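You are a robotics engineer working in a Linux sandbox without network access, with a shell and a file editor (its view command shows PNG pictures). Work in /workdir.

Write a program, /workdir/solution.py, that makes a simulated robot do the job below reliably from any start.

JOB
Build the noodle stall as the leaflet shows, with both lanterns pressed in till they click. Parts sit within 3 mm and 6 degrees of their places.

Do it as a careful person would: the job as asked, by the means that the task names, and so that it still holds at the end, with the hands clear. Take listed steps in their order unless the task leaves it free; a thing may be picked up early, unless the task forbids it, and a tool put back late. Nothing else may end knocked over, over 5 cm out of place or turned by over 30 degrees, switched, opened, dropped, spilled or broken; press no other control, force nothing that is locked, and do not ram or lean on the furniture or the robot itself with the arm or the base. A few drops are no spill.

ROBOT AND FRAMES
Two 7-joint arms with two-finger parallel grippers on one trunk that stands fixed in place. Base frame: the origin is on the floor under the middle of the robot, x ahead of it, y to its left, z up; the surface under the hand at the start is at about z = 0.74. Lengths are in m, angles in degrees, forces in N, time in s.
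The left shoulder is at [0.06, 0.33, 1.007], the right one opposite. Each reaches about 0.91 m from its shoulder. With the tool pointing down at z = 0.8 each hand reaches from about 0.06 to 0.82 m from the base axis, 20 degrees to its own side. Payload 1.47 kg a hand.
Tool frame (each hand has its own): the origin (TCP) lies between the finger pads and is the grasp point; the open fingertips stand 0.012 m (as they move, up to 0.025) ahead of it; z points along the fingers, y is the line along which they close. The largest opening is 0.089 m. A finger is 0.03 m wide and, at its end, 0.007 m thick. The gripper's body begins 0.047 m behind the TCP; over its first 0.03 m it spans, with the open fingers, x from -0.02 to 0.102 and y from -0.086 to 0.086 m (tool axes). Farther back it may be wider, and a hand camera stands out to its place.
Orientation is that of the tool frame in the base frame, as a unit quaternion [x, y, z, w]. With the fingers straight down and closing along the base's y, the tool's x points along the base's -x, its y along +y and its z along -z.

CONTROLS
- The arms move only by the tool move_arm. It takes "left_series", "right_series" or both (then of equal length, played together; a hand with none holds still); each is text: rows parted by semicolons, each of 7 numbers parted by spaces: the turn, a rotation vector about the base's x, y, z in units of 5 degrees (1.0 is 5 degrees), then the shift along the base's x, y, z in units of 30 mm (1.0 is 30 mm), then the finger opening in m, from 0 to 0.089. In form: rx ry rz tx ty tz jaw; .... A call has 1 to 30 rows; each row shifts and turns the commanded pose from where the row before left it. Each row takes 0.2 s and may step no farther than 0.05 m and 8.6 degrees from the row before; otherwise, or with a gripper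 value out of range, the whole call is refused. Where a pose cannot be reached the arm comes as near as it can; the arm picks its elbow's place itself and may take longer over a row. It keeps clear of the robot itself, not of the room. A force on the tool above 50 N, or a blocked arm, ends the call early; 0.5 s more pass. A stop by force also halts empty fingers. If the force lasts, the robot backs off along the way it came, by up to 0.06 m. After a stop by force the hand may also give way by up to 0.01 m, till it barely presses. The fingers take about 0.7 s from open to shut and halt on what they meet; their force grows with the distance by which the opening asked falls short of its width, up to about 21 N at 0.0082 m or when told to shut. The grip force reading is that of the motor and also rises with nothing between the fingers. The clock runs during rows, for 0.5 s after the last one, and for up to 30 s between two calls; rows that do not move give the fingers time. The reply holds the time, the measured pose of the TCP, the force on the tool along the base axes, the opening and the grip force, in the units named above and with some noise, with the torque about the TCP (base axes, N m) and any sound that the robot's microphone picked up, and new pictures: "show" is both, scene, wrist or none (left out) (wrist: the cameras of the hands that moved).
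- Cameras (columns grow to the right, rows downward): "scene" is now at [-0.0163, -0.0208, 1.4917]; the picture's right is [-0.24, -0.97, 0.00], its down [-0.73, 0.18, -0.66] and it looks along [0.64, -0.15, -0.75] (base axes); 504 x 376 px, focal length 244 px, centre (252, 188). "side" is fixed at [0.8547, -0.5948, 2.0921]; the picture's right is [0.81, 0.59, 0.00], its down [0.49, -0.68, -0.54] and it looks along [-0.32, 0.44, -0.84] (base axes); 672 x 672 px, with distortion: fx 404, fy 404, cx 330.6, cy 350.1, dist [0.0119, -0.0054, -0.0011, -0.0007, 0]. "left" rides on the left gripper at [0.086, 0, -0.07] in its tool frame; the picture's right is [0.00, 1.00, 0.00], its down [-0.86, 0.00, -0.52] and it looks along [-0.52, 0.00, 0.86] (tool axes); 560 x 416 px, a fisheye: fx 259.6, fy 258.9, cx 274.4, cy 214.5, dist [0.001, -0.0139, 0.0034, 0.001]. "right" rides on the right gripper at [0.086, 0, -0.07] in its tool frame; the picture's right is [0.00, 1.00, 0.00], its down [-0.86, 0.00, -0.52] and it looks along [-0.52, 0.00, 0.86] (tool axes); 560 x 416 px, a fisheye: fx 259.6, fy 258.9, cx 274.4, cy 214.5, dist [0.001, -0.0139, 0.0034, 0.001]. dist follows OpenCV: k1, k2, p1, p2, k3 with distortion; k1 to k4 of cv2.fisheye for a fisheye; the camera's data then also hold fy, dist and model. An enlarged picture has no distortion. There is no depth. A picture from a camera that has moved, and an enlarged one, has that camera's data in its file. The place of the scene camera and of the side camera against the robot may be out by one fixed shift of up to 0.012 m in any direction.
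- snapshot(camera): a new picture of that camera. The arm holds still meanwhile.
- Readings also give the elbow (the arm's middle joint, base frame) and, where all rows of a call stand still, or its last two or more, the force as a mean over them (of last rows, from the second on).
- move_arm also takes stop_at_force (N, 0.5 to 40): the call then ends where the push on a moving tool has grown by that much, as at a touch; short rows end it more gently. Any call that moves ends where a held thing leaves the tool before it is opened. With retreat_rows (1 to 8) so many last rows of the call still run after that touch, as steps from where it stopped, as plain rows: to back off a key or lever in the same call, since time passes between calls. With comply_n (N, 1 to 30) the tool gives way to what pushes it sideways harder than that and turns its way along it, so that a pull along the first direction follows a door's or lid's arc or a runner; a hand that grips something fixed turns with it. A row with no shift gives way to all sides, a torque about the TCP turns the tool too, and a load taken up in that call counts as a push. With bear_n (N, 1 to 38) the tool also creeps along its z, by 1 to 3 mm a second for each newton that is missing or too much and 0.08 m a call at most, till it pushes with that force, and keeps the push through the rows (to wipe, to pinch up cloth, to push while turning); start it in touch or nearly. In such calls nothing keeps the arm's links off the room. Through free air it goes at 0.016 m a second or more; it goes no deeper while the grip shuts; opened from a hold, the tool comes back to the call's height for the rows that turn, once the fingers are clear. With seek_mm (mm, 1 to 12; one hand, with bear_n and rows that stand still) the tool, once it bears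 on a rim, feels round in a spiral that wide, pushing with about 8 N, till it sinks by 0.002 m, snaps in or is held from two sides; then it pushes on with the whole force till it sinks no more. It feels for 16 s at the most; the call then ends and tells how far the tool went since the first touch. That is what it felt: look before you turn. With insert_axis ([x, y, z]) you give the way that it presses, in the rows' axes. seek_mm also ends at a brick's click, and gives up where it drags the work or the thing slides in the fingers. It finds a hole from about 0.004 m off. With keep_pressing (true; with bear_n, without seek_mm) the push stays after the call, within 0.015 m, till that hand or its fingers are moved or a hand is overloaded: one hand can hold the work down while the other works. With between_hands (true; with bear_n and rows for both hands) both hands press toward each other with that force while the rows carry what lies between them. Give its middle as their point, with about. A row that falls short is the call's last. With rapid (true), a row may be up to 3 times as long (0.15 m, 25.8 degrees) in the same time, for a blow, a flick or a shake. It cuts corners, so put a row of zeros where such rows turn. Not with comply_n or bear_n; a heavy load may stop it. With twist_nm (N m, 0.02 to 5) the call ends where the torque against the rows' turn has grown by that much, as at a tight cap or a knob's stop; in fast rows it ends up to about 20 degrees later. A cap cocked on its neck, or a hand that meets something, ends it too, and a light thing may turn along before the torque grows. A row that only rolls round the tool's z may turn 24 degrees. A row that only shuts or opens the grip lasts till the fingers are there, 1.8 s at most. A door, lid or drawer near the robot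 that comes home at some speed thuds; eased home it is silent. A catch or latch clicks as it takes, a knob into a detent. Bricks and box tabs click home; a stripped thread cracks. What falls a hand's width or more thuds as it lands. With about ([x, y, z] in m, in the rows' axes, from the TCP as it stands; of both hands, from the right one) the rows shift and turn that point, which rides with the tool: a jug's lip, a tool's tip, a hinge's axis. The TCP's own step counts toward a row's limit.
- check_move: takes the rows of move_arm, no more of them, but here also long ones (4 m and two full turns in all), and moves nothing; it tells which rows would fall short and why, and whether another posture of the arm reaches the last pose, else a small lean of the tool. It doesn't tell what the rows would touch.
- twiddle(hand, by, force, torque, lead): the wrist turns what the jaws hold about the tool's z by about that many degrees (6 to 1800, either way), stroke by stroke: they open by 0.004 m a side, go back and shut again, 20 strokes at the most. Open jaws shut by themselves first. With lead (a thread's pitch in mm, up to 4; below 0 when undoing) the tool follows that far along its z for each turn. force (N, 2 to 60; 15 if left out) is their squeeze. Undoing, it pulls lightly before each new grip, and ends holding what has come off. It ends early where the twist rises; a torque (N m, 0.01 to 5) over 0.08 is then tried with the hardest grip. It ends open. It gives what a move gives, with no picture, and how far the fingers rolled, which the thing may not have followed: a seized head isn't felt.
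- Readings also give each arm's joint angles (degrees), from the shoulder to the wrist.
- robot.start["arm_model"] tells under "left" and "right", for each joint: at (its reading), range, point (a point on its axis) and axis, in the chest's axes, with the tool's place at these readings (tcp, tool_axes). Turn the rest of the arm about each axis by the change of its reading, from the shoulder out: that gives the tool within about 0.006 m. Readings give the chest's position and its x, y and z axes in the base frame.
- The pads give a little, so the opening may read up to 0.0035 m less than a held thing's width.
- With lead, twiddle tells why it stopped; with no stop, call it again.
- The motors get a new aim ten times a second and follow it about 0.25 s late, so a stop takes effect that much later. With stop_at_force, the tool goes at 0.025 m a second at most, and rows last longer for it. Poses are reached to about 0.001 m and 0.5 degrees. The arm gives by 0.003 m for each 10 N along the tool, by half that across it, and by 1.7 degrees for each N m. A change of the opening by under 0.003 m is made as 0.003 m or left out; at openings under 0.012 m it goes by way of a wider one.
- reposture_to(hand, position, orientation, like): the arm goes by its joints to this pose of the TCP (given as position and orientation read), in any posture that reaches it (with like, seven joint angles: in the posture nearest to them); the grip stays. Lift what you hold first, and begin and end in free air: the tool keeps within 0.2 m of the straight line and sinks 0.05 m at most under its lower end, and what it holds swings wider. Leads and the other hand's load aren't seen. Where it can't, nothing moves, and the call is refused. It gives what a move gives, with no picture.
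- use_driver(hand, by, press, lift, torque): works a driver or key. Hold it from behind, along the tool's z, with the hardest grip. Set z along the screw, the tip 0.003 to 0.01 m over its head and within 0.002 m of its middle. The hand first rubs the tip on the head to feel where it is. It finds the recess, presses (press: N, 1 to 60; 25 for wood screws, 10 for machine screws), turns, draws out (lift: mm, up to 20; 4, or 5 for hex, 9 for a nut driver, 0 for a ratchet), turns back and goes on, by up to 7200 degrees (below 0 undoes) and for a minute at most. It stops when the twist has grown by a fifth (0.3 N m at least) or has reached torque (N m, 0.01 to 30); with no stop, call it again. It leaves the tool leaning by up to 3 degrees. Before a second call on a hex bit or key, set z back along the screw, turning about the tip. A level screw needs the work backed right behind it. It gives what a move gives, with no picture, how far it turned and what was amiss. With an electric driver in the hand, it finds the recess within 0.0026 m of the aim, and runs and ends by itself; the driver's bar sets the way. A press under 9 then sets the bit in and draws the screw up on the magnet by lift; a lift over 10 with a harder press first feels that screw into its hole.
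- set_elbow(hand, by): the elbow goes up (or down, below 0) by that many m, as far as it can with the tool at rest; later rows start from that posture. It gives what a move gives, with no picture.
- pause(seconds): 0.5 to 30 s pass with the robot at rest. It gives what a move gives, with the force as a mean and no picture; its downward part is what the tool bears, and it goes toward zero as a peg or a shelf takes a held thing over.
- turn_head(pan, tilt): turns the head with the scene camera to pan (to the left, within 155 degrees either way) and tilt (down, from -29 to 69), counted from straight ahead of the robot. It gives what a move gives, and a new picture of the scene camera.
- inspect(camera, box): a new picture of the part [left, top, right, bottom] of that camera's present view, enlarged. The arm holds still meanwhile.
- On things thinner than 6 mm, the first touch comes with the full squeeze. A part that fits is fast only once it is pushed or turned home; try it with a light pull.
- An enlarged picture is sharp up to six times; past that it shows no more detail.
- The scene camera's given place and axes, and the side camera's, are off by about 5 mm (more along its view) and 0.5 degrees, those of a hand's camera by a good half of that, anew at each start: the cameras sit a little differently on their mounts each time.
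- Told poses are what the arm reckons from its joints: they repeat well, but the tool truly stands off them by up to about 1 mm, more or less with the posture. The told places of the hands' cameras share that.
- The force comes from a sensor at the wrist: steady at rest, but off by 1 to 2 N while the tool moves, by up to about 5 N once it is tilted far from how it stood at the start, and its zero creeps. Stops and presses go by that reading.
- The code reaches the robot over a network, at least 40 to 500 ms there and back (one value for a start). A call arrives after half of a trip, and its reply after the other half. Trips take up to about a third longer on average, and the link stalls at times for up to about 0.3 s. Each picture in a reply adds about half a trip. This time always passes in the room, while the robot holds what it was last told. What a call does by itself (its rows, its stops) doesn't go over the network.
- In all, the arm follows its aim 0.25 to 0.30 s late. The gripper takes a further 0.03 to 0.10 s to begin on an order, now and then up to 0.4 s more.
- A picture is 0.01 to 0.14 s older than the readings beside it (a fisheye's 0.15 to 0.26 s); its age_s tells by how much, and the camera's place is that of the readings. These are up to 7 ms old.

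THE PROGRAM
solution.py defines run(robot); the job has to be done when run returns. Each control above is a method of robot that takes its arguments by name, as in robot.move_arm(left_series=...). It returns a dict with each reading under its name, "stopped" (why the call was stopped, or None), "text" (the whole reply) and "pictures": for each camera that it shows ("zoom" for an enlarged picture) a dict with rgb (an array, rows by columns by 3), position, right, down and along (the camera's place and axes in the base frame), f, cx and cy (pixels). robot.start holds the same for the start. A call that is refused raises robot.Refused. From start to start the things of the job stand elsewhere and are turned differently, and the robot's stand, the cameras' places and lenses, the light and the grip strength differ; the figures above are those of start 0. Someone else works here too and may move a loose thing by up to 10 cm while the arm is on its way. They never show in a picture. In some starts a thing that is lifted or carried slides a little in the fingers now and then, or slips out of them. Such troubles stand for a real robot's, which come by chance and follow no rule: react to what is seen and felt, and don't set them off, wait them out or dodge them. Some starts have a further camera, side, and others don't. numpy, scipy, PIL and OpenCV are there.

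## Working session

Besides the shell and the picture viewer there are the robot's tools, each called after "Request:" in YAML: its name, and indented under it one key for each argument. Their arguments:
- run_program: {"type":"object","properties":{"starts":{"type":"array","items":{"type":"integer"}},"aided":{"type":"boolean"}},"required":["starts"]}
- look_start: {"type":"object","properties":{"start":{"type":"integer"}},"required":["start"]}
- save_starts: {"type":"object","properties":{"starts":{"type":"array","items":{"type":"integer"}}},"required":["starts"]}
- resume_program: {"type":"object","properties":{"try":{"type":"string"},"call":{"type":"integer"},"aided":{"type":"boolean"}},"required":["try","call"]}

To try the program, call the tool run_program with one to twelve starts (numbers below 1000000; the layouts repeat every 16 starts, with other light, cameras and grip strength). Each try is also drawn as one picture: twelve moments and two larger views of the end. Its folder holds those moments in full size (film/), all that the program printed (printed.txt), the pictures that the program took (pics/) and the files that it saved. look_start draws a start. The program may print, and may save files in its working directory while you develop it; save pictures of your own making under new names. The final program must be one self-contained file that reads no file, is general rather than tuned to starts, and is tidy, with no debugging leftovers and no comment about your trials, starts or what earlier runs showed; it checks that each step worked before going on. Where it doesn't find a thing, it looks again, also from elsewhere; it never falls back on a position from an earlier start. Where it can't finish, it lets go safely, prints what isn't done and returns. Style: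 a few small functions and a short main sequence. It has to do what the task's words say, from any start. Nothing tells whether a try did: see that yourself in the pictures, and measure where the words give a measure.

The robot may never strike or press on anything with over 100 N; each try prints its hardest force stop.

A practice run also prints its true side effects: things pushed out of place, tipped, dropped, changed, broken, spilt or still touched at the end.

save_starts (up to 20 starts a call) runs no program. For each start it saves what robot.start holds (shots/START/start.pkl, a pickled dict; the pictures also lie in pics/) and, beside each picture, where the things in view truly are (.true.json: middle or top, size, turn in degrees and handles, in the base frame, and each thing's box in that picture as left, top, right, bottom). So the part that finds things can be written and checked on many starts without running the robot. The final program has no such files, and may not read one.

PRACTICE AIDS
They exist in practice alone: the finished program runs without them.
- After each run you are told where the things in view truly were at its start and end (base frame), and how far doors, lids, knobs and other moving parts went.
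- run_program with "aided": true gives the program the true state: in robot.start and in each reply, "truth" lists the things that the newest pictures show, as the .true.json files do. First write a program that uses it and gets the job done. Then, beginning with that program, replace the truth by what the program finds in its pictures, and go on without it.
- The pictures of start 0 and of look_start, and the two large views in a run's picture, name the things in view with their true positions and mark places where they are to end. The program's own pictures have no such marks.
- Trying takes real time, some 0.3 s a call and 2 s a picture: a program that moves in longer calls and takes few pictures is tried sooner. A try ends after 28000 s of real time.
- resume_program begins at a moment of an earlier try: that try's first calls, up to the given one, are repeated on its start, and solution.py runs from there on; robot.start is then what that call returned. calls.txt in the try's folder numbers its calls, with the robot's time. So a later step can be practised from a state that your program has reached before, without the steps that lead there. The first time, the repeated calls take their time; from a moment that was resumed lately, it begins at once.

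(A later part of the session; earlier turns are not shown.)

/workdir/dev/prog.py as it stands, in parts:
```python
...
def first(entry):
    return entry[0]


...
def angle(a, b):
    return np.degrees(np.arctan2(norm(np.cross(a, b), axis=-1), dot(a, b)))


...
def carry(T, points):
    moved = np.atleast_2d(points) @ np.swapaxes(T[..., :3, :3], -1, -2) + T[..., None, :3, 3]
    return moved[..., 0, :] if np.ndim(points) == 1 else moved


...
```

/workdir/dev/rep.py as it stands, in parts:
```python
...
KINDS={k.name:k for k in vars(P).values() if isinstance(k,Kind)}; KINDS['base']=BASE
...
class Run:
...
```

View /workdir/runs/031_start45/film.png

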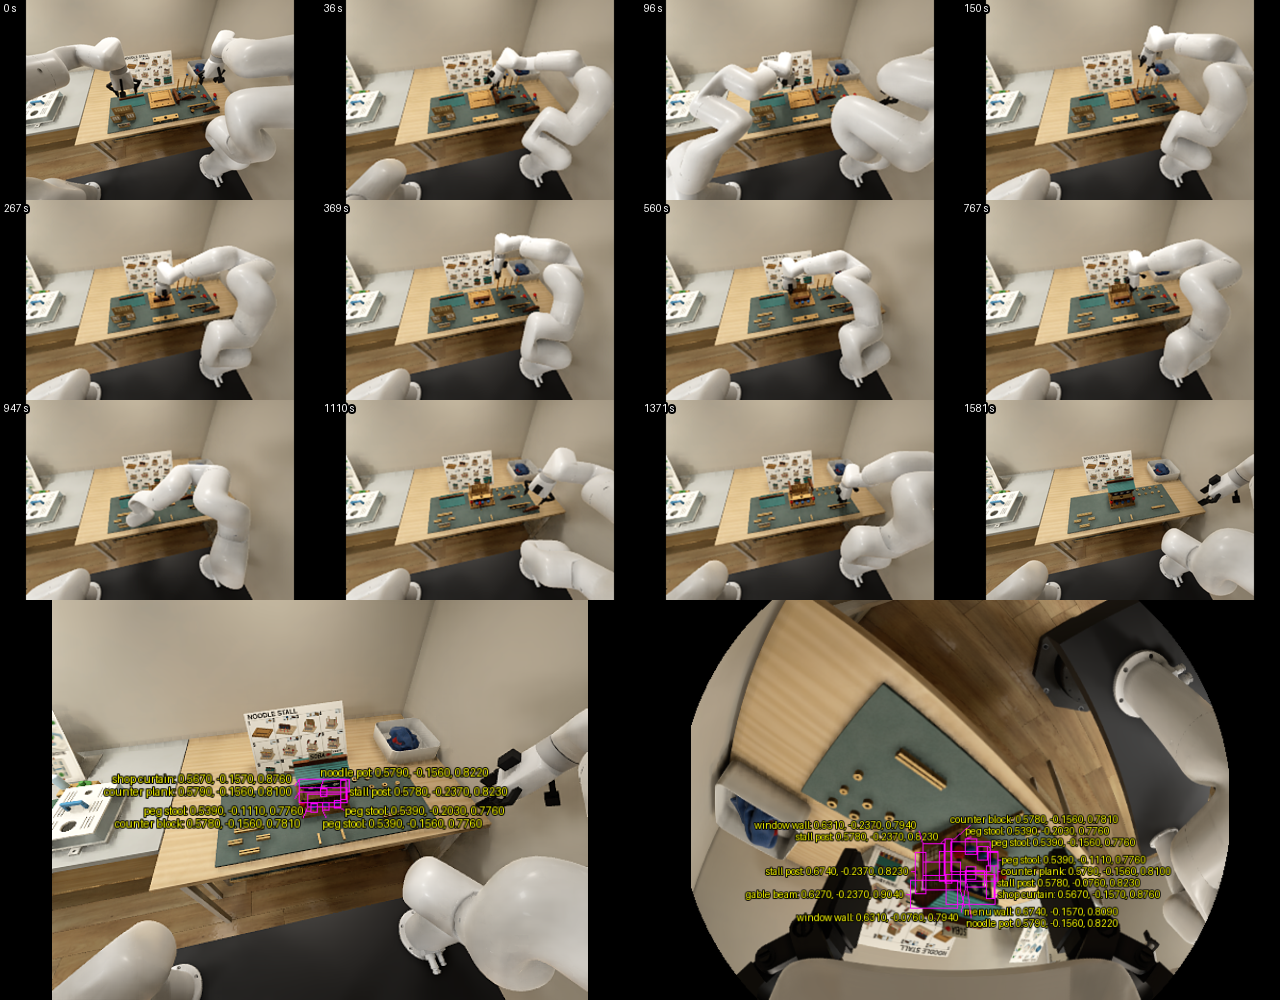

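```bash
cd /workdir/runs; sed -n 172,200p 031_start45/debug.txt | cut -c1-190; echo; sed -n 236,262p 031_start45/debug.txt | cut -c1-190
```

```text
[806|492]   sight foot [ 0.77 -0.5  98.96] rot [ 0.12  0.31 -0.12] | seat [0. 0. 0.]
[833|498]     lower 93.0 F6: went 89.4 hit True f [-0.2  0.8  0.8] [-46.8   0.3  40.1] tilt 0.2 yaw 0.0
[833|502]   sight foot [0.96 0.81 0.03] rot [ 0.15 -0.44 -0.05] | seat [0. 0. 0.]
[841|510]   DONE counter plank foot [ 1.    0.8  -0.04] rot [-0.03 -0.09 -0.1 ]
[841|510] STEP pot [-48.   0.  40.] tilt 0.0 yaw -0.0
[850|513]   fit#248 pot [205] 0.91 moved [-1.1  0.2  0.1] [0.6 0.  0. ]
[859|518]     shut right 23.6 [-200.8 -207.7   20.3] tilt 10.4 yaw 4.0 roll -8 f [-0.2  0.8  0.4]
[867|521]       joints right [ 14.  26.   8.  98. -11.  64. -33.]
[867|525]   fit#253 pot [206, 207, 208, 209] 0.82 moved [-0.3 -1.3 -0.9] [-0.1  0.2 -0.2]
[867|525]   sight foot [ 0.96 -2.74 21.37] rot [-0.16 -0.13 -0.02] | seat [ 0.91  1.08 -0.04]
[870|526]       off by [ 1.97 -0.3  -0.52] [14.0, 27.3, 7.8, 98.2, -10.9, 63.0, -33.6]
[876|528]     lower 16.0 F6: went 12.5 hit False f [-1.3  1.2  5. ] [-46.4   1.8  40.1] tilt 0.0 yaw 45.0
[876|532]   sight foot [0.43 0.65 0.26] rot [ 0.13 -0.29 -0.03] | seat [1.32 1.47 0.01]
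[884|540]   DONE pot foot [1.67 1.77 0.51] rot [-0.13 -0.12  0.11]
[884|540] STEP lantern [-87.  86. -12.] tilt 0.0 yaw -0.0
[896|543]   fit#266 lantern [218] 0.68 moved [ 2.2 -0.1  2.1] [-0.4 -1.4 -0.2]
[896|543]   fit#268 lantern [218] 0.70 moved [ 2.4 -0.2  2.2] [ 0.5 -1.6 -0.1]
[905|548]     shut right 21.2 [ -60.4 -468.4    8.4] tilt 20.1 yaw -9.4 roll -21 f [0.  1.2 0.2]
[920|552]       off by [ 0.89 -1.11  1.66] [43.0, 21.8, 5.8, 122.3, -80.9, 61.0, 138.4]
[920|552]       joints right [ 43.  22.   6. 122. -81.  61. 138.]
[920|556]   fit#272 base [222] 0.40 moved [ 0.1 -0.1  0. ] [ 0.  -0.  -0.1]
[920|556]   fit#273 lantern [219, 220, 221] 0.66 moved [ 2.6 -1.1 -1.9] [1.3 1.4 0.6]
[920|556]   fit#275 lantern [220, 221] 0.60 moved [ 2.6 -1.1 -1.9] [ 1.3  1.4 -0.2]
[920|556]   fit#277 lantern [220, 221] 0.59 moved [ 3.3 -1.8 -6.3] [1.8 1.4 0.1]
[920|556]   fit#278 lantern [219, 220, 221] 0.58 moved [0.2 0.1 0.1] [-0.3  0.5 -0.6]
[920|556]   sight foot [ 1.01 -0.79 26.93] rot [ 1.79  1.7  -0.02] | seat 
[931|561]     lower 21.0 F6: went 9.7 hit True f [-1.1  1.1  1.5] [-87.1  86.1  -5. ] tilt 0.3 yaw -22.3
[936|564]       relax from f [-1.3  0.7  6.5] went [-0.7 -0.7 -0.1] [ 0.07 -0.12  0.07]
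[936|564]     press (7,) went [-0.4 -1.  -0.4] f [-0.4  1.3  1.3] [-87.   85.2  -5.3] tilt 0.7 yaw -22.3

[1084|636]   fit#303 base [238] 0.42 moved [ 0.1 -0.2  0. ] [ 0.  -0.  -0.1]
[1084|636]   fit#304 lantern [235, 236, 237] 0.64 moved [-0.1  0.3  2.6] [0.3 0.8 0. ]
[1084|636]   DONE lantern foot [ 1.02 -0.85  0.25] rot [-1.07 -0.9   0.04]
[1084|636] STEP lantern [-87. -86. -12.] tilt 0.0 yaw -0.0
[1084|636]   plan lantern [-146.1   23.3   -0.4] tilt 79.1 yaw 32.0 cost 17.7 final False 10s
[1115|640]       off by [-1.88 -1.93 -0.71] [-36.5, -33.6, -15.2, 136.1, 11.6, 79.4, 80.5]
[1127|645]   fit#305 lantern [239] 0.58 moved [-1.6  2.1  0.5] [-0.2 -2.   0.9]
[1127|645]   fit#306 lantern [239] 0.60 moved [0.4 0.5 1.3] [ 0.1 -0.5  0.6]
[1127|645]   fit#307 lantern [239] 0.60 moved [-1.1  2.6  2.1] [ 1.5 -2.6  1.8]
[1127|645]   fit#308 lantern [239] 0.65 moved [ 0.2 -0.1  1. ] [ 0.1 -0.5 -0.1]
[1136|650]     shut left 7.6 [-121.9   23.7   26.4] tilt 13.5 yaw -0.7 roll -72 f [0.6 0.4 0.9]
[1144|653]       joints left [ 32.  28.  20. 110. -23.  48. 118.]
[1146|655]       off by [0.2  1.16 1.6 ] [31.8, 28.0, 19.4, 109.9, -23.1, 47.0, 118.3]
[1148|656]     lower 16.2 F6: went 16.2 hit False f [0.8 0.4 0.7] [-216.9   71.2   -7.2] tilt 82.4 yaw 95.7
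[1150|657]     lower 12.0 F4: went 6.2 hit True f [1.  0.4 1.5] [-217.2   70.8  -13.4] tilt 82.4 yaw 95.7
[1161|664]   find#12 lantern 240 [-251.1   85.9  -17.3] tilt 80.2 yaw 111.7
[1173|667]       off by [ 1.16 -1.16  1.17] [-24.2, 22.6, 58.7, 135.0, 42.8, 29.9, -113.5]
[1173|668]   fit#309 lantern [241] 0.57 moved [ 0.6 -0.2 -0.1] [ 0.2 -0.1  0. ]
[1173|668]   fit#310 lantern [241] 0.57 moved [ 0.  -0.   0.1] [ 0.1 -0.1 -0. ]
[1173|668]   fit#311 lantern [241] 0.62 moved [ 1.7 -0.6  0. ] [ 0.5  0.4 -1.6]
[1173|668]   fit#312 lantern [241] 0.62 moved [-0.  0. -0.] [-0.1  0.   0. ]
[1180|672]     shut left 22.0 [-229.8  151.6   13.5] tilt 40.0 yaw -107.5 roll 117 f [0.7 0.  1.4]
[1194|676]       off by [ 1.15 -1.46 -0.48] [46.5, 50.0, 19.2, 73.0, -64.6, 53.1, -84.7]
[1194|676]       joints left [ 46.  50.  19.  73. -65.  53. -85.]
[1194|678]     corrected left [ 1.51 -0.85 -0.49] [-0.15  0.02 -0.01]
[1194|680]   fit#315 base [245] 0.43 moved [ 0.1 -0.3 -0.2] [-0.  0. -0.]
[1194|680]   fit#316 lantern [242, 243, 244] 0.78 moved [-1.4 -0.7  1. ] [ 0.8 -2.   0.2]
```

```bash
cd /workdir/runs; grep -n TROUBLE 031_start46/debug.txt;  grep -n -B8 -A14 "TROUBLE the counter" 031_start46/debug.txt | cut -c1-190; sed -n '/STEP sign/,$p' 031_start46/debug.txt | grep -v "fit#.* base" | cut -c1-170
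```

```text
19:[222|90]   TROUBLE the counter block slipped out of the fingers
403:[1662|922]   TROUBLE the sign does not go in
11-[174|79]   find#5 lantern 20 [ -21.2 -290.8  -16.6] tilt 79.8 yaw -69.5
12-[174|79]   find#6 stool 20 [-107.2 -361.9  -17.6] tilt 0.5 yaw -5.7
13-[174|79]   find#7 stool 20 [  -9.2 -180.1  -17.1] tilt 0.8 yaw -12.6
14-[174|79]   find#8 stool 20 [ 170.5 -266.1  -26. ] tilt 0.8 yaw 4.1
15-[174|79]   find#9 pot 20 [-231.9 -146.3  -17.1] tilt 1.7 yaw 6.2
16-[174|79] STEP counter block [-48.   0. -12.] tilt 0.0 yaw -0.0
17-[217|87]     shut right 22.0 [-192.5  167.3   37.1] tilt 0.1 yaw 8.9 roll 60 f [ 0.4  0.6 -0.1]
18-[222|90]     ! the held thing left the tool; the commanded pose is now the measured one | 
19:[222|90]   TROUBLE the counter block slipped out of the fingers
20-[231|95]   find#10 counter block 22 [-159.5  148.9  -18.8] tilt 0.1 yaw -92.3
21-[252|102]   fit#7 counter block [23] 1.00 moved [0.1 0.8 0.8] [-0.1  0.   0. ]
22-[254|103]       off by [-1.3   1.51 -0.1 ] [-12.3, 4.8, 54.5, 134.9, -5.7, 42.9, 44.1]
23-[262|107]     shut left 22.0 [-144.1  148.6   37.3] tilt 0.4 yaw -2.2 roll -53 f [0.5 0.1 0.4]
24-[271|111]       joints left [ 21.  41.  35.  87. -26.  60. -28.]
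25-[271|115]   fit#12 counter block [24, 25, 26, 27] 0.94 moved [-0.7 -0.8 -0.4] [-0.  -0.8 -0. ]
26-[271|115]   sight foot [-0.16 -1.   28.36] rot [ 0.03 -0.54  0.1 ] | seat 
27-[283|120]     lower 21.0 F6: went 18.0 hit True f [-0.1 -0.1  0.7] [-47.8   0.2 -12.4] tilt 0.1 yaw -179.9
28-[283|124]   fit#17 counter block [28, 29, 30, 31] 0.99 moved [ 0.5 -0.1  0.4] [ 0.1  0.2 -0. ]
29-[283|124]   sight foot [ 0.42  0.32 -0.27] rot [0.14 0.13 0.1 ] | seat 
30-[292|132]   DONE counter block foot [ 0.33  0.08 -0.32] rot [0.06 0.17 0.12]
31-[292|132] STEP stool [-87.   0. -12.] tilt 0.0 yaw -0.0
32-[314|138]   fit#23 stool [36] 0.84 moved [-0.  -0.8  1.2] [ 0.4 -0.   0.7]
33-[325|145]     shut right 23.7 [-109.4 -359.1   38.5] tilt 9.9 yaw -64.4 roll 32 f [ 0.5  1.  -0.2]
[1457|823] STEP sign [ -0.    0.  173.3] tilt 0.0 yaw -0.0
[1482|829]       off by [-1.47 -1.14  0.17] [35.2, 34.2, 34.4, 98.6, -23.0, 54.4, -10.9]
[1482|830]   fit#411 sign [306] 0.98 moved [-1.8 -1.1 -0.6] [0.2 0.3 0.4]
[1490|834]     shut right 4.1 [-212.9  298.9   26.1] tilt 0.3 yaw 90.4 roll -10 f [-0.1 -0.1  0.4]
[1499|837]       off by [ 2.57  1.09 -1.76] [-0.5, 8.9, 28.3, 100.9, -5.0, 71.3, -60.6]
[1499|837]       joints right [ -0.   9.  28. 101.  -5.  71. -61.]
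[1499|841]   fit#416 sign [307, 308, 309, 310] 0.75 moved [0.9 0.8 2.2] [-0.   0.2  0.6]
[1499|841]   fit#417 sign [307, 308, 309, 310] 0.73 moved [ 0.5  0.1 -0.3] [ 0.4 -0.3  0.9]
[1499|841]   fit#418 sign [309, 310] 0.60 moved [  0.2   1.5 -10.4] [0.3 0.3 0.3]
[1499|841]   fit#419 sign [307, 308, 309, 310] 0.59 moved [ 1.1 -0.  -0.6] [1.2 0.7 0.9]
[1499|841]   fit#420 sign [309, 310] 0.86 moved [0.1 1.5 2.4] [-0.3 -0.6  0.2]
[1499|841]   fit#421 sign [307, 308, 309, 310] 0.76 moved [ 0.8 -0.6 -0.2] [0.4 0.9 0.5]
[1499|841]   fit#422 roof [307, 308, 309, 310] 0.91 moved [-0.3  0.6  0.1] [-0.1 -0.   0. ]
[1499|841]   sight foot [ 3.46  0.8  24.05] rot [ 0.24 -0.17  1.59] | seat [0.62 1.24 0.16]
[1507|843]     lower 18.0 F6: went 5.8 hit True f [0.5 0.  1.3] [  0.9   2.1 182.3] tilt 0.3 yaw -0.0
[1513|847]       relax from f [0.4 0.3 6.5] went [-0.7  -0.11  0.1 ] [-0.  0. -0.]
[1513|847]     press (7,) went [-0.4 -0.  -0.2] f [1.  0.4 1.1] [  0.8   2.1 182.1] tilt 0.2 yaw -0.0
[1514|852]   fit#428 sign [313, 314] 0.61 moved [ 0.1  0.3 -7.7] [-1.9  0.   0.4]
[1514|852]   fit#429 sign [311, 312, 313, 314] 0.68 moved [ 0.  -0.  -0.7] [ 1.1  0.3 -0.5]
[1514|852]   fit#430 sign [313, 314] 0.84 moved [-0.9  0.2  0.1] [-0.6  0.6 -1.2]
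[1514|852]   fit#431 sign [311, 312, 313, 314] 0.74 moved [ 0.6 -0.4 -0.2] [ 0.3 -0.1  0.3]
[1514|852]   sight foot [ 0.01  1.27 17.62] rot [ 0.17  0.07 -0.11] | seat [0.65 0.96 0.05]
[1521|854]     lower 18.0 F6: went 5.5 hit True f [0.6 0.1 1. ] [  1.    1.1 181.9] tilt 0.3 yaw -0.1
[1528|858]       relax from f [0.1 0.2 6.4] went [-0.2  0.2  0.2] [-0.08  0.57 -0.  ]
[1528|858]     press (7,) went [ 0.1 -0.3 -0.2] f [0.7 0.4 1.2] [  0.9   0.7 181.7] tilt 0.5 yaw -0.1
[1545|859]     !  | the right tool went since the first touch: [-0.0051, 0.0021, 0.0004]
[1548|862]       relax from f [ 1.7 -0.4  6.6] went [ 0.51 -0.5   0.5 ] [ 0.16 -0.   -0.  ]
[1548|862]     seek (5, 6) went [-4.41  2.07  1.12] f [ 1.4 -0.1  1.3] [ -3.2   2.9 182.8] tilt 0.2 yaw -0.1
[1550|867]   fit#438 sign [317, 318] 0.89 moved [-0.9  0.5  0.5] [-0.7 -0.  -0.8]
[1550|867]   fit#439 sign [315, 316, 317, 318] 0.73 moved [ 0.7  0.1 -0.3] [0.1 0.1 0.1]
[1550|867]   fit#440 sign [317, 318] 0.88 moved [-1.   0.5  0.5] [-0.7 -0.  -0.9]
[1550|867]   fit#441 sign [315, 316, 317, 318] 0.73 moved [ 0.7  0.1 -0.3] [0.1 0.1 0.1]
[1550|867]   sight foot [-3.69  1.84 16.95] rot [-0.23  0.01 -0.1 ] | seat [0.77 1.26 0.11]
[1561|872]     lower 18.0 F6: went 5.8 hit True f [0.8 0.2 1.2] [  1.7   2.2 181.7] tilt 0.5 yaw -0.2
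[1567|876]       relax from f [0.7 0.1 6.4] went [-0.9  -0.21  0.4 ] [0. 0. 0.]
[1567|876]     press (7,) went [-1.    0.19  0.1 ] f [ 1.2 -0.2  1.1] [  0.9   2.4 181.8] tilt 0.7 yaw -0.2
[1569|881]   fit#446 sign [319, 320, 321, 322] 0.72 moved [-0.1 -0.4  0.4] [0.3 0.1 0.1]
[1569|881]   fit#448 sign [321, 322] 0.63 moved [ 0.2 -0.1 -7.1] [-1.7 -0.1  1.2]
[1569|881]   fit#449 sign [319, 320, 321, 322] 0.66 moved [-0.4  0.  -0.4] [ 0.6  0.4 -1.2]
[1569|881]   fit#450 sign [321, 322] 0.90 moved [-1.1 -0.1  0.8] [-0.5  0.3 -0.9]
[1569|881]   fit#451 sign [319, 320, 321, 322] 0.75 moved [ 0.6 -0.1 -0.2] [ 0.1 -0.1  0.2]
[1569|881]   sight foot [ 0.33  0.86 17.43] rot [-0.52  0.03  0.  ] | seat [0.55 1.2  0.29]
[1577|883]     lower 18.0 F6: went 5.6 hit True f [ 0.8 -0.3  0.9] [  1.8   1.2 182.2] tilt 0.5 yaw -0.1
[1583|887]       relax from f [ 0.5 -0.3  7.4] went [-1.29 -0.71  0.5 ] [ 0.33  0.32 -0.  ]
[1583|887]     press (7,) went [-0.8  -0.61 -0.3 ] f [0.9 0.2 1. ] [  0.6   0.3 181.9] tilt 0.7 yaw -0.1
[1602|888]     ! it sank and bears again, or is held from two sides; the commanded pose is now the measured one | the right tool went since the first touch: [-0.0057, 0.0
[1602|888]     seek (5, 6) went [-4.94  1.97 -7.98] f [ 0.4 -0.4  1.1] [ -4.2   3.2 174. ] tilt 0.5 yaw -0.1
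[1602|892]   fit#456 sign [323, 324, 325, 326] 0.58 moved [-0.1 -0.3  0.7] [ 0.  -0.  -0.1]
[1602|892]   fit#457 sign [323, 324, 325, 326] 0.58 moved [0. 0. 0.] [ 0.  0. -0.]
[1602|892]   fit#458 sign [325, 326] 0.60 moved [ -0.5  -0.3 -11.5] [-1.2  0.7 -1.9]
[1602|892]   fit#459 sign [323, 324, 325, 326] 0.60 moved [ 0.4 -0.1  0.9] [ 0.3 -0.8  1.8]
[1602|892]   fit#460 sign [325, 326] 0.58 moved [ -0.5  -0.3 -11.4] [-1.   0.8 -1.9]
[1602|892]   fit#461 sign [323, 324, 325, 326] 0.59 moved [ 0.4 -0.1  0.8] [ 0.1 -0.9  1.8]
[1602|892]   fit#462 roof [323, 324, 325, 326] 0.44 moved [-0.2 -0.1 -1.1] [0.3 0.7 0.3]
[1602|892]   sight foot [-4.86  1.77  1.1 ] rot [ 0.54  0.1  -0.05] | seat [0.55 1.2  0.29]
[1607|897]   fit#466 sign [327, 328, 329, 330] 0.75 moved [ 0.2  0.5 -0.9] [ 0.1 -0.1 -0.1]
[1607|897]   fit#468 sign [329, 330] 0.93 moved [-0.9  0.6 -0.4] [-0.4  0.5 -1. ]
[1607|897]   fit#469 sign [327, 328, 329, 330] 0.78 moved [ 0.6 -0.  -0.3] [ 0.2 -0.4  0.2]
[1607|897]   fit#470 sign [329, 330] 0.93 moved [-0.7  0.6 -0.4] [-0.5  0.9 -1. ]
[1607|897]   fit#471 sign [327, 328, 329, 330] 0.74 moved [ 0.9 -0.  -0.5] [ 0.5 -1.   1. ]
[1607|897]   fit#472 roof [327, 328, 329, 330] 0.93 moved [-1.8 -0.6 -0. ] [-0.   0.1 -1.3]
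[1607|897]   sight foot [-2.52  2.41 16.96] rot [0.46 0.1  1.16] | seat [-1.25  0.64  0.28]
[1618|902]     lower 18.0 F6: went 5.1 hit True f [ 0.4 -0.3  0.8] [ -0.9   1.3 182.5] tilt 0.5 yaw -1.3
[1623|905]       relax from f [ 0.7 -0.3  7.6] went [-0.1 -0.5  0.1] [ 0. -0. -0.]
[1623|905]     press (7,) went [ 0.2 -0.6 -0.1] f [0.8 0.1 1.1] [ -0.8   0.7 182.4] tilt 0.5 yaw -1.3
[1625|910]   fit#476 sign [331, 332, 333, 334] 0.77 moved [-0.1 -0.7 -0.2] [ 0.3 -0.   0.1]
[1625|910]   fit#478 sign [333, 334] 0.66 moved [-0.  -0.2 -6.3] [-2.4 -0.3  1.2]
[1625|910]   fit#479 sign [331, 332, 333, 334] 0.63 moved [0.  0.6 0.4] [-1.6 -0.2 -0.8]
[1625|910]   fit#480 sign [333, 334] 0.62 moved [ 0.3 -0.1 -6. ] [-3.  -0.6  1.7]
[1625|910]   fit#481 sign [331, 332, 333, 334] 0.63 moved [-0.3  0.3  0.2] [-0.7  0.2 -1.3]
[1625|910]   fit#482 roof [331, 332, 333, 334] 0.89 moved [ 2.   0.2 -0.2] [ 0.1 -0.   1.2]
[1625|910]   sight foot [-2.   -0.78 17.24] rot [ 0.75 -0.09 -1.  ] | seat [0.72 0.88 0.09]
[1636|915]     lower 18.0 F6: went 5.8 hit True f [ 0.6 -0.2  1.1] [  0.7   1.4 182.2] tilt 0.5 yaw -0.4
[1640|918]       relax from f [ 0.2 -0.3  7. ] went [-1.   -0.01  0.  ] [-0.07  0.57 -0.  ]
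[1640|918]     press (7,) went [-0.7 -0.  -0.3] f [ 0.8 -0.1  1.1] [ -0.2   1.3 181.9] tilt 0.4 yaw -0.4
[1658|919]     !  | the right tool went since the first touch: [0.0022, 0.0045, 0.0002]
[1660|921]       relax from f [ 0.  -0.4  6.6] went [-0.9  -0.11 -0.2 ] [ 0.08 -0.08  0.  ]
[1660|921]     seek (5, 6) went [2.27 4.52 0.09] f [ 0.6 -0.1  0.8] [  2.2   5.9 182. ] tilt 0.5 yaw -0.4
[1662|922]   TROUBLE the sign does not go in
[1670|925]       off by [-2.25 -1.04  1.05] [37.2, 35.0, 31.9, 99.8, -22.7, 52.0, -9.9]
[1670|925]       joints right [ 37.  35.  32. 100. -23.  52. -10.]
[1673|927]     lower 22.0 F6: went 13.3 hit True f [0.6 0.3 1. ] [-214.8  297.9   -3.4] tilt 0.5 yaw 0.5
[1691|934]   find#13 sign 335 [-216.9  299.5   -3.3] tilt 0.9 yaw -1.0
[1702|936]       off by [-0.29 -1.1  -1.51] [56.3, 27.6, 9.0, 100.2, -3.9, 52.0, 157.9]
[1702|937]   fit#483 sign [336] 0.70 moved [ 1.   1.6 -0.1] [ 0.2 -0.4  0.6]
[1702|937]   fit#485 sign [336] 0.69 moved [ 1.   2.  -0.5] [ 0.8 -0.3  0.6]
[1711|940]   find#14 sign 337 [-215.7  297.3   -3. ] tilt 1.2 yaw -0.8
[1718|943]   fit#487 sign [338] 0.91 moved [ 0.6 -1.1  0.2] [-0.8  1.2  0.1]
[1718|943]   fit#488 sign [338] 0.94 moved [0.  1.2 0.6] [ 0.1  0.  -0. ]
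[1727|948]     shut right 4.1 [-215.5  297.6   42.3] tilt 0.2 yaw -90.7 roll 159 f [0.4 0.1 0.7]
[1736|951]       off by [ 2.96  2.24 -1.18] [30.7, 8.1, -5.3, 100.6, 0.5, 71.3, 115.8]
[1736|951]       joints right [ 31.   8.  -5. 101.   0.  71. 116.]
[1736|955]   fit#492 sign [339, 340, 341, 342] 0.85 moved [ 0.5  0.7 -0.8] [ 0.4 -0.2 -0.1]
[1736|955]   fit#493 sign [339, 340, 341, 342] 0.84 moved [ 0.4  0.5 -0.1] [-0.   0.3 -0.5]
[1736|955]   fit#494 roof [339, 340, 341, 342] 0.95 moved [-0.3  1.8  0.1] [ 0.1  0.1 -0.1]
[1736|955]   sight foot [ 3.25  0.71 21.8 ] rot [ 0.02  0.18 -0.49] | seat [0.43 2.67 0.14]
[1748|960]     lower 18.0 F6: went 13.9 hit False f [0.3 0.  4.5] [  1.1   3.1 173.7] tilt 0.3 yaw -0.2
[1748|964]   sight foot [ 0.35  1.23 -0.37] rot [ 0.83 -0.08 -0.48] | seat [0.73 2.37 0.21]
[1758|972]   fit#504 sign [347, 348, 349, 350] 0.86 moved [-0.7 -0.7  0.8] [-0.6  0.6  0.7]
[1758|972]   DONE sign foot [0.   2.59 0.65] rot [0.21 0.57 0.25]
[1770|976]       off by [ 3.33 -1.76  1.98] [4.0, -46.6, -40.6, 135.5, -8.4, 82.1, 94.6]
[1772|977] end 2179s real
```

```bash
cd /workdir/dev; cat fits.py; cat show.py; cat st.py
```

```text
# fits.py RUN cols i j k ...: overlays of the last view of these fits (append v for all views, z for a crop on the part)
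from rep import *
r=Run(sys.argv[1]); ims=[]
for a in sys.argv[3:]:
    f,t,views,others=r.fit(int(re.sub(r'\D','',a))); t.T=f['T']
    for v in (views if 'v' in a else views[-1:]):
        im=overlay(P,v,[t]+[o for o in others if o.kind is BASE and 'b' in a],others+[t],f"{a} {f['kind']} {f['r']:.2f}",gamma=0.6)
        ims.append(im)
sheet(ims,int(sys.argv[2]),sc=float(__import__('os').environ.get('SC',1)))
import numpy as np,cv2
from PIL import Image
LUT=np.array([(230,170,60),(120,60,30),(40,90,255),(255,0,0),(0,200,180),(0,0,0),(255,255,255),(70,110,80),(200,190,160),(0,0,0),(255,0,255)],np.uint8)
def sheet(ims,cols,out='/workdir/v.png',sc=1):
    h=max(i.shape[0] for i in ims); w=max(i.shape[1] for i in ims)
    W=np.zeros((h*((len(ims)+cols-1)//cols),w*cols,3),np.uint8)
    for k,i in enumerate(ims): W[k//cols*h:k//cols*h+i.shape[0],k%cols*w:k%cols*w+i.shape[1]]=i
    if sc!=1: W=cv2.resize(W,None,fx=sc,fy=sc,interpolation=cv2.INTER_AREA)
    Image.fromarray(W).save(out)
def overlay(P,view,things,others=(),label='',gamma=0.8,sc=1):
    im=(255*(view.rgb/255)**gamma).astype(np.uint8)
    if sc!=1: im=cv2.resize(im,None,fx=sc,fy=sc,interpolation=cv2.INTER_CUBIC)
    for t in things:
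        if t.T is None: continue
        pts,_=P.visible_edges(t,view,[o for o in others if o is not t])
        for u in (view.project(pts)+.5)*sc-.5: im[int(round(u[1])),int(round(u[0]))]=(0,255,255); im[int(round(u[1]))+1,int(round(u[0]))]=(0,255,255)
    cv2.putText(im,label,(4,14),0,.5,(255,0,255))
    return im
# load a marked state offline: from st import *; b,label,extra=load('017_start15',590)
import sys,glob,pickle,runpy
G=runpy.run_path('/workdir/dev/_dbg.py') if False else None
src=''.join(open(f).read() for f in sorted(glob.glob('/workdir/src/*.py')))+'\n'+open('/workdir/dev/debug.py').read().replace("open('debug.txt', 'w')","__import__('sys').stdout")
exec(compile(src,'prog','exec'),globals())
_rel=globals()['_rel']
__all__=[k for k in globals() if not k.startswith('__')]+['load']
def load(run,call=None):
    d=sorted(glob.glob(f'/workdir/runs/*{run}'))[-1]; L=pickle.load(open(d+'/log.pkl','rb'))
    c,label,data,extra=[s for s in L['states'] if call is None or s[0]==call][-1]
    return _restore(None,data),label,extra
```

```bash
cd /workdir/dev; SC=0.7 python3 fits.py 031_start45 3 268 273v 283v && python3 -c "
from PIL import Image; print(Image.open('/workdir/v.png').size)"
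```

```text
(1176, 1176)
```

View /workdir/v.png

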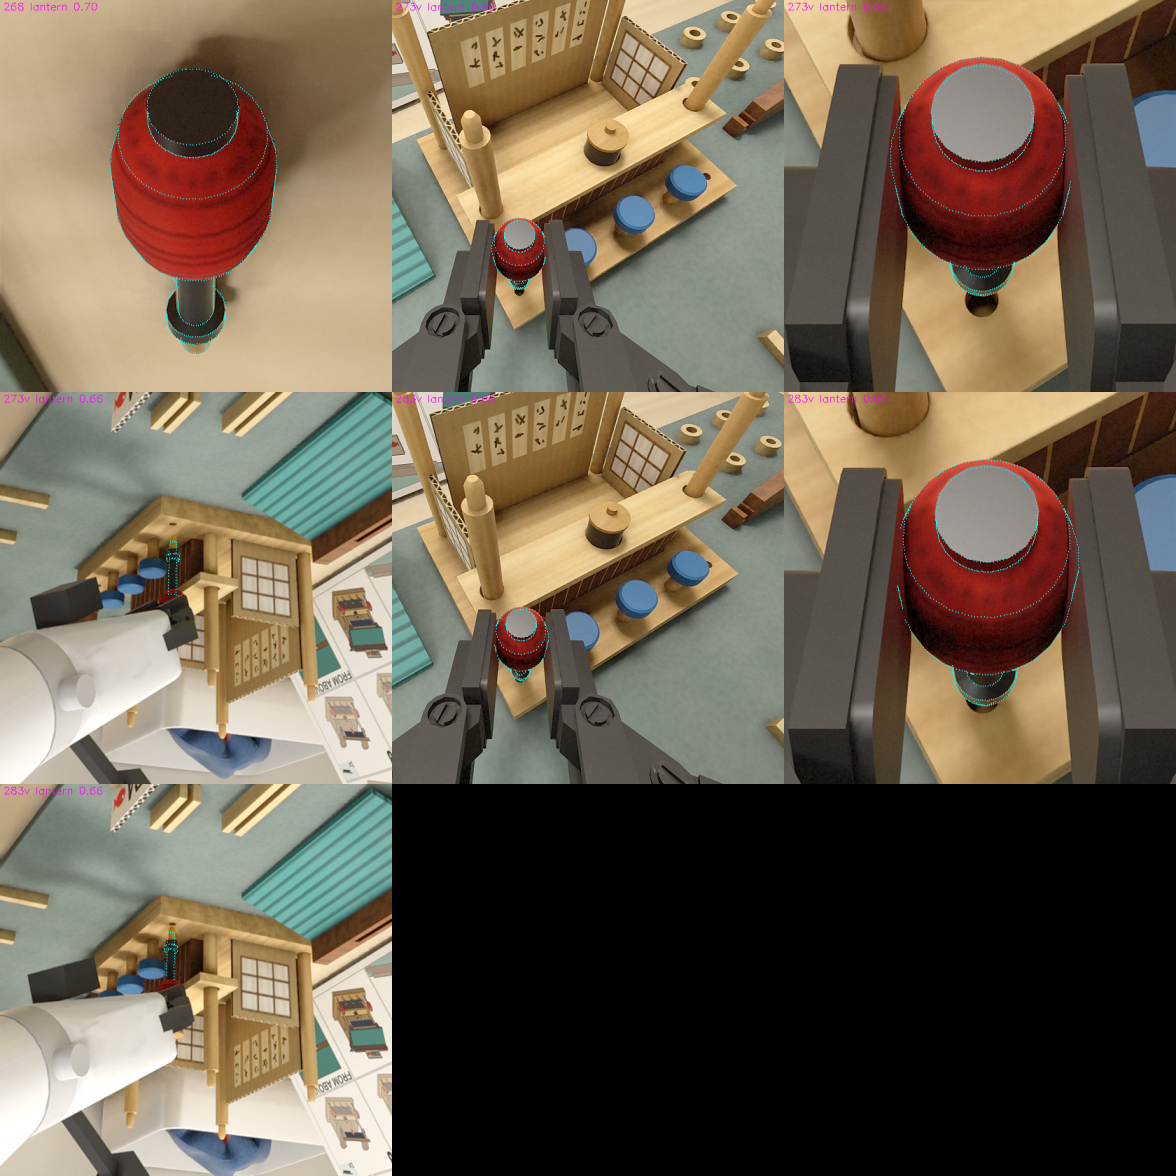

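```bash
cd /workdir/runs; head -18 031_start45/debug.txt | cut -c1-150; for r in 023_* 024_* 025_* 026_* 029_start36 031_*; do awk -v r=$r '/STEP/{on=($3=="lantern")} on&&/shut/{w=$4; z=$0; sub(/.*shut/,"",z); sub(/roll.*/,"",z)} on&&/lower 21/{s=$0; sub(/.*\] \[/,"[",s); print r,z,s}' $r/debug.txt; done | cut -c1-140
```

```text
[60|28] calibrated right [ 0.22 -0.3  -1.54] [ 0.26 -0.27  0.26] base [ 625.75 -157.18  766.26] [ 0.09  0.01 -0.02]
[85|36]       joints left [-113.  -41.  150.   76.   21.   69.  110.]
[91|39]       joints left [-111.  -47.  152.   72.   16.   41.   44.]
[96|42]       joints left [-124.  -44.  150.   73.   16.   58.   -2.]
[103|45]       joints left [-108.  -38.  152.   86.   -4.   43.  -81.]
[108|48]       joints left [-125.  -42.  151.   73.   20.   69. -139.]
[108|49]     corrected left [ 0.56 -0.52 -2.12] [ 0.09  0.   -0.13]
[108|49] calibrated left [-1.29  0.99 -4.44] [-0.1  -0.2  -0.01] base [ 625.75 -157.18  766.26] [ 0.09  0.01 -0.02]
[114|51]       off by [ 0.36 -0.41 -2.14] [-103.8, -30.6, 151.6, 83.9, 37.0, 53.0, -115.1]
[114|51]       joints left [-104.  -31.  152.   84.   37.   53. -115.]
[130|56]     !  | left hand out of reach, approached as far as the arm can: row 1
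[130|56]       elbow moved tool [ 0.1 -0.2 -0.1] [-158.9, 62.9, 130.8, 133.2, -23.1, 90.9, 106.3] [-175.2, 49.0, 137.0, 134.3, -10.8, 85.6, 91.6]
[135|57]       untwist left [-175.   49.  137.  134.  -11.   86.   92.] [-12. -40. -33. 135.  -0.  84.  80.]
[170|80]   find#0 roof 20 [ 22.2 234.7 -18.4] tilt 0.5 yaw 2.6
[170|80]   find#1 counter block 20 [ -30.7 -124.8  -18.5] tilt 0.2 yaw 91.1
[170|80]   find#2 gable beam 20 [ -59.6 -224.8  -17.6] tilt 0.3 yaw 0.2
[170|80]   find#3 gable beam 20 [-207.5 -360.3  -17.5] tilt 0.5 yaw 4.3
[170|80]   find#4 lantern 20 [-128.5 -384.6  -14.2] tilt 81.6 yaw 58.6
023_start16  right 20.9 [-113.6 -322.6   15.8] tilt 22.7 yaw 96.6  [-86.2  86.  -10.2] tilt 0.4 yaw -22.9
023_start17  right 23.0 [   4.3 -460.8    2. ] tilt 25.1 yaw 126.2  [-86.7  86.2 -10. ] tilt 0.4 yaw -37.4
023_start17  right 23.0 [   4.3 -460.8    2. ] tilt 25.1 yaw 126.2  [-87.8  87.2 -10.1] tilt 0.4 yaw -37.7
023_start17  right 23.0 [   4.3 -460.8    2. ] tilt 25.1 yaw 126.2  [-87.4  86.2   4.2] tilt 0.9 yaw -38.2
023_start17  right 23.0 [   4.3 -460.8    2. ] tilt 25.1 yaw 126.2  [-85.6  84.4   5.9] tilt 1.3 yaw -37.2
023_start17  right 23.0 [   4.3 -460.8    2. ] tilt 25.1 yaw 126.2  [-90.4  87.3   3.4] tilt 0.3 yaw -37.5
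023_start17  right 23.0 [   4.3 -460.8    2. ] tilt 25.1 yaw 126.2  [-86.9  85.8   4.7] tilt 0.2 yaw -37.9
023_start19  right 21.7 [ -94.6 -396.6   12.9] tilt 38.6 yaw 23.1  [-86.7  85.9  -9.7] tilt 0.2 yaw -7.6
023_start19  right 22.0 [-120.6 -321.8   13.2] tilt 21.6 yaw -97.2  [-87.  -86.2 -10.3] tilt 0.2 yaw 7.4
024_start20  right 22.4 [ -63.  -398.2   11.7] tilt 32.1 yaw 115.3  [-86.9  86.2 -10.1] tilt 0.2 yaw -52.2
024_start20  right 21.1 [-120.5 -405.1   13.2] tilt 25.0 yaw 82.9  [-86.3 -85.8 -10.1] tilt 0.4 yaw 37.2
024_start22  right 20.8 [ -34.8 -392.    13. ] tilt 41.7 yaw 23.4  [-86.5  86.2  -9.6] tilt 0.2 yaw -22.7
024_start22  right 22.0 [-216.1  124.6   12.7] tilt 42.6 yaw -38.6  [-86.3 -85.5 -10.2] tilt 0.4 yaw 67.3
025_start18  right 22.4 [ -37.5 -392.6   12.4] tilt 20.7 yaw -42.6  [-87.   86.1 -10.6] tilt 0.1 yaw -7.0
026_start24  right 22.7 [  17.9 -404.4   16.8] tilt 15.9 yaw -49.7  [-86.3  85.9  -9.9] tilt 0.5 yaw -8.1
026_start24  right 22.4 [ -39.6 -450.4    6.4] tilt 22.1 yaw -175.9  [-87.  -86.   -9.9] tilt 0.2 yaw 7.6
026_start25  right 20.8 [ -65.1 -391.1   16.4] tilt 22.4 yaw 7.5  [-86.1  86.4 -13.3] tilt 0.5 yaw -22.5
026_start25  right 20.8 [-179.7  160.7   15.6] tilt 42.1 yaw -97.5  [-87.  -85.7  -9.8] tilt 0.2 yaw -22.7
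026_start26  right 22.4 [ -48.  -413.5   17.1] tilt 26.4 yaw -153.0  [-87.1  85.9 -10.3] tilt 0.4 yaw -22.8
026_start26  left 22.1 [-214.6  130.2   11.2] tilt 51.7 yaw -39.1  [-86.8 -86.6 -10.4] tilt 0.1 yaw 21.7
026_start27  right 21.3 [ -94.7 -394.    16.8] tilt 15.6 yaw -111.3  [-86.7  85.8 -10.3] tilt 0.3 yaw -8.0
026_start27  right 22.7 [-113.3 -317.2   14.2] tilt 31.5 yaw -131.1  [-86.4 -85.8 -10. ] tilt 0.1 yaw -37.1
031_start44  right 22.4 [ -19.9 -406.7   14.9] tilt 31.7 yaw 93.3  [-86.7  85.8 -10. ] tilt 0.3 yaw -22.7
031_start44  right 22.4 [ -39.1 -388.8   15.3] tilt 40.9 yaw 19.7  [-86.3 -85.8 -10.2] tilt 0.2 yaw -22.3
031_start45  right 21.2 [ -60.4 -468.4    8.4] tilt 20.1 yaw -9.4  [-87.1  86.1  -5. ] tilt 0.3 yaw -22.3
031_start45  right 21.2 [ -60.4 -468.4    8.4] tilt 20.1 yaw -9.4  [-86.4  85.8   4.9] tilt 0.4 yaw -23.0
031_start45  right 22.4 [-120.2 -397.1   14.8] tilt 21.8 yaw 83.1  [-87.1  86.8  -9.8] tilt 0.2 yaw -22.4
031_start45  left 22.0 [-229.8  151.6   13.5] tilt 40.0 yaw -107.5  [-86.3 -86.4 -10.3] tilt 0.2 yaw 8.1
031_start46  right 20.9 [ -42.3 -395.6   16.7] tilt 40.9 yaw 31.8  [-87.1  86.5 -10. ] tilt 0.0 yaw -7.3
031_start46  right 22.8 [ -60.  -258.1   13.4] tilt 31.0 yaw -70.9  [-86.6 -85.7  -9.9] tilt 0.1 yaw -22.2
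031_start47  right 21.6 [-120.5 -414.    17.2] tilt 31.8 yaw 78.4  [-86.8  86.  -10.2] tilt 0.2 yaw -22.1
031_start47  right 21.6 [-216.4  124.5   15.2] tilt 21.6 yaw -37.1  [-87.1 -85.6  -9.9] tilt 0.1 yaw 7.1
```

```bash
cd /workdir/dev; cat > t43.py <<'E'
from rep import *
import glob,os
for d in sorted(glob.glob('/workdir/runs/02[3-6]*')+glob.glob('/workdir/runs/031*')):
    if not os.path.exists(d+'/log.pkl'): continue
    r=Run(os.path.basename(d)); F=r.log['fits']
    for i,f in enumerate(F):
        if f['kind']==sys.argv[1] and len(f['views'])==1 and not (i+1<len(F) and F[i+1]['views']==f['views']):
            k=KINDS[f['kind']]; first=[g for g in F if g['views']==f['views']][0]
            B=[T for n,T in f['others'] if n=='base'][0]
            h0,h=(carry(inv(B)@T,k.hub) for T in (first['T0'],f['T'])); cam=carry(inv(B),f['cams'][0][:3,3])
            print(os.path.basename(d),i,h0[2].round(1),h.round(1),f"{f['r']:.2f} tilt {angle(f['T'][:3,2],Z):.1f} dist {norm(cam-h):.0f} along {angle(cam-h,f['T'][:3,2]):.0f}")
E
python3 t43.py lantern
```

```text
023_start16 320 -6.9 [-114.8 -320.9   -6.5] 0.74 tilt 82.4 dist 170 along 98
023_start16 335 -16.2 [  50.8 -443.7  -16.1] 0.03 tilt 82.3 dist 155 along 47
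023_start16 336 -12.7 [  53.8 -474.9  -12.8] 0.30 tilt 79.9 dist 160 along 96
023_start16 337 -15.1 [  54.9 -480.   -14.9] 0.72 tilt 82.3 dist 168 along 91
023_start16 338 -14.9 [  54.8 -479.5  -15.2] 0.65 tilt 82.9 dist 167 along 92
023_start16 339 -15.2 [  54.8 -479.8  -14.7] 0.64 tilt 83.1 dist 167 along 92
023_start16 340 -14.7 [  53.7 -479.4  -16.1] 0.63 tilt 82.7 dist 169 along 91
023_start16 341 -16.1 [  54.4 -480.3  -15.4] 0.72 tilt 82.7 dist 166 along 92
023_start16 342 -15.4 [  54.5 -480.4  -15.3] 0.74 tilt 82.6 dist 167 along 92
023_start16 343 -15.3 [  54.8 -480.2  -14.7] 0.64 tilt 83.1 dist 166 along 92
023_start16 344 -14.7 [  54.7 -479.6  -15. ] 0.78 tilt 82.8 dist 164 along 96
023_start16 345 -15.0 [  54.8 -479.5  -14.8] 0.79 tilt 82.5 dist 164 along 96
023_start16 351 164.8 [ -34.8 -277.1  165.5] 0.04 tilt 10.2 dist 122 along 100
023_start16 352 63.5 [ -97.1 -163.8   63.3] 0.12 tilt 65.0 dist 117 along 97
023_start16 353 41.2 [-172.1  -49.9   41.3] 0.07 tilt 77.9 dist 117 along 99
023_start16 354 252.2 [-378.  -373.4  252.2] 0.00 tilt 37.7 dist 348 along 81
023_start16 355 40.4 [-144.5 -128.6   40.8] 0.20 tilt 59.7 dist 114 along 98
023_start16 356 -5.3 [-126.4   10.8   -5.3] 0.00 tilt 81.9 dist 193 along 72
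023_start17 241 -15.1 [  -2.8 -451.8  -14.8] 0.39 tilt 85.1 dist 168 along 98
023_start17 242 -15.6 [  -1.7 -453.5  -17.2] 0.72 tilt 85.3 dist 175 along 100
023_start17 287 216.5 [ -39.  -130.9  216.7] 0.27 tilt 83.2 dist 128 along 120
023_start17 288 49.1 [-120.8 -107.7   49.1] 0.20 tilt 75.4 dist 128 along 121
023_start17 289 44.2 [-137.1  -81.    44.3] 0.27 tilt 65.3 dist 129 along 121
023_start17 290 261.0 [-225.7 -386.8  261. ] 0.00 tilt 52.2 dist 316 along 73
023_start17 291 -7.8 [-173.5  -19.9   -7.8] 0.03 tilt 83.5 dist 171 along 98
023_start17 292 -6.0 [ -59.3 -367.3   -6.8] 0.77 tilt 81.3 dist 149 along 65
023_start17 293 -4.6 [-161.7  208.6   -4.5] 0.14 tilt 80.2 dist 169 along 82
023_start17 294 -6.8 [ -59.3 -369.1   -6.6] 0.77 tilt 81.3 dist 148 along 65
023_start17 295 -5.6 [ -30.7 -338.8   -5.7] 0.13 tilt 81.8 dist 168 along 38
023_start17 296 16.5 [ 27.6 -94.   16.8] 0.19 tilt 85.4 dist 175 along 142
023_start19 231 -6.5 [  34.7 -402.2   -6.7] 0.38 tilt 85.7 dist 166 along 119
023_start19 232 -6.8 [  36.2 -405.3   -7.2] 0.60 tilt 83.0 dist 168 along 119
023_start19 233 -6.8 [ -90.4 -393.5   -7.1] 0.50 tilt 82.2 dist 178 along 87
023_start19 234 -4.5 [ -89.9 -394.3   -5.3] 0.61 tilt 88.4 dist 177 along 95
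023_start19 254 -6.3 [ -89.4 -336.9   -6.6] 0.71 tilt 82.3 dist 177 along 95
023_start19 255 -6.6 [ -89.2 -337.3   -7.7] 0.81 tilt 81.0 dist 184 along 127
023_start19 256 -6.5 [-121.1 -329.3   -6.4] 0.73 tilt 81.6 dist 178 along 99
024_start20 813 -4.7 [ -64.8 -397.1   -5.3] 0.79 tilt 82.3 dist 165 along 96
024_start20 836 -4.9 [-107.3 -320.4   -4.3] 0.68 tilt 81.9 dist 127 along 43
024_start20 837 -5.2 [-118.6 -396.1   -6.1] 0.68 tilt 85.1 dist 162 along 103
024_start21 292 -6.9 [  -5.4 -406.3   -6.7] 0.64 tilt 80.7 dist 160 along 112
024_start21 293 -7.2 [ -29.4 -389.2   -6.7] 0.66 tilt 80.7 dist 157 along 112
024_start21 294 -7.1 [ -29.7 -389.8   -6.6] 0.67 tilt 80.8 dist 158 along 112
024_start21 295 -7.8 [ -31.1 -390.1   -6.7] 0.67 tilt 80.7 dist 158 along 112
024_start21 296 -6.8 [ -29.8 -390.8   -6.9] 0.67 tilt 80.8 dist 159 along 112
024_start21 297 -7.3 [ -29.9 -389.9   -6.8] 0.67 tilt 80.8 dist 158 along 112
024_start21 298 -6.9 [ -29.9 -390.2   -6.7] 0.67 tilt 80.8 dist 158 along 113
024_start22 559 -5.7 [-105.9 -325.6   -5.2] 0.77 tilt 80.8 dist 154 along 114
024_start22 560 -5.2 [ -28.6 -389.2   -5.5] 0.47 tilt 82.5 dist 166 along 79
024_start22 561 -5.4 [ -28.7 -389.4   -5.9] 0.50 tilt 82.9 dist 167 along 80
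024_start22 562 -5.4 [ -28.8 -389.4   -5.4] 0.52 tilt 82.5 dist 166 along 79
024_start22 563 -5.6 [ -28.5 -389.7   -4.6] 0.59 tilt 81.8 dist 168 along 85
024_start22 577 -5.7 [  56.7 -407.9   -5. ] 0.78 tilt 75.5 dist 176 along 125
024_start22 578 -5.4 [-210.2  120.6   -5.4] 0.75 tilt 82.6 dist 169 along 85
025_start18 351 -5.3 [ -41.2 -388.8   -2.4] 0.65 tilt 80.6 dist 134 along 33
025_start18 355 -2.4 [ -40.4 -389.3   -2.1] 0.71 tilt 80.5 dist 139 along 31
026_start24 293 -6.0 [  21.9 -409.    -3.3] 0.73 tilt 75.7 dist 163 along 95
026_start24 306 -15.4 [ -47.3 -450.8  -13.1] 0.73 tilt 81.8 dist 165 along 98
026_start25 336 -6.4 [ -64.4 -390.4   -3.7] 0.48 tilt 81.6 dist 140 along 35
026_start25 340 -6.0 [ -64.  -390.4   -3.6] 0.47 tilt 81.6 dist 138 along 35
026_start25 344 -5.8 [ -64.3 -390.4   -3.8] 0.47 tilt 81.8 dist 138 along 34
026_start25 361 -6.6 [  17.8 -395.9   -4.6] 0.56 tilt 82.5 dist 156 along 116
026_start25 365 -7.3 [-179.9  151.2   -6.1] 0.55 tilt 83.3 dist 168 along 86
026_start26 298 -5.0 [ -50.2 -414.9   -5.1] 0.66 tilt 75.8 dist 168 along 90
026_start26 311 -5.4 [  -7.2 -414.7   -5.5] 0.57 tilt 82.4 dist 155 along 115
026_start26 315 -3.6 [-206.6  123.6   -5.4] 0.75 tilt 81.4 dist 174 along 77
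026_start27 301 -5.7 [ -96.9 -399.6   -3.9] 0.70 tilt 75.6 dist 167 along 96
026_start27 318 -5.5 [-120.3 -324.6   -4.1] 0.59 tilt 81.6 dist 171 along 91
031_start44 292 -6.1 [ -19.6 -401.6   -7. ] 0.62 tilt 82.0 dist 172 along 92
031_start44 310 -15.0 [-123.1 -436.8  -14.2] 0.67 tilt 82.7 dist 155 along 123
031_start44 314 -5.1 [ -31.  -386.    -4.9] 0.67 tilt 81.2 dist 173 along 85
031_start45 269 -13.2 [ -68.  -467.6  -11. ] 0.69 tilt 80.2 dist 148 along 30
031_start45 291 -5.2 [ -72.6 -367.8   -3.7] 0.62 tilt 81.0 dist 148 along 65
031_start45 295 -5.3 [-119.1 -390.2   -4.8] 0.59 tilt 81.8 dist 168 along 97
031_start45 308 11.2 [-86.6  23.3  14.3] 0.65 tilt 76.1 dist 151 along 61
031_start45 312 -6.9 [-231.2  143.1   -6.9] 0.62 tilt 79.8 dist 181 along 84
031_start46 292 -5.8 [ -36.5 -348.3   -4.3] 0.62 tilt 81.8 dist 172 along 131
031_start46 296 -5.6 [ -34.4 -391.    -4. ] 0.61 tilt 81.1 dist 171 along 85
031_start46 313 -5.4 [ -56.1 -268.6   -5. ] 0.66 tilt 81.0 dist 167 along 90
031_start47 309 -5.8 [-119.1 -408.6   -4.7] 0.69 tilt 81.0 dist 170 along 93
031_start47 335 -6.0 [  32.7 -403.6   -6.1] 0.67 tilt 76.6 dist 161 along 104
031_start47 339 -3.8 [-210.3  119.5   -5.1] 0.74 tilt 81.6 dist 166 along 98
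```

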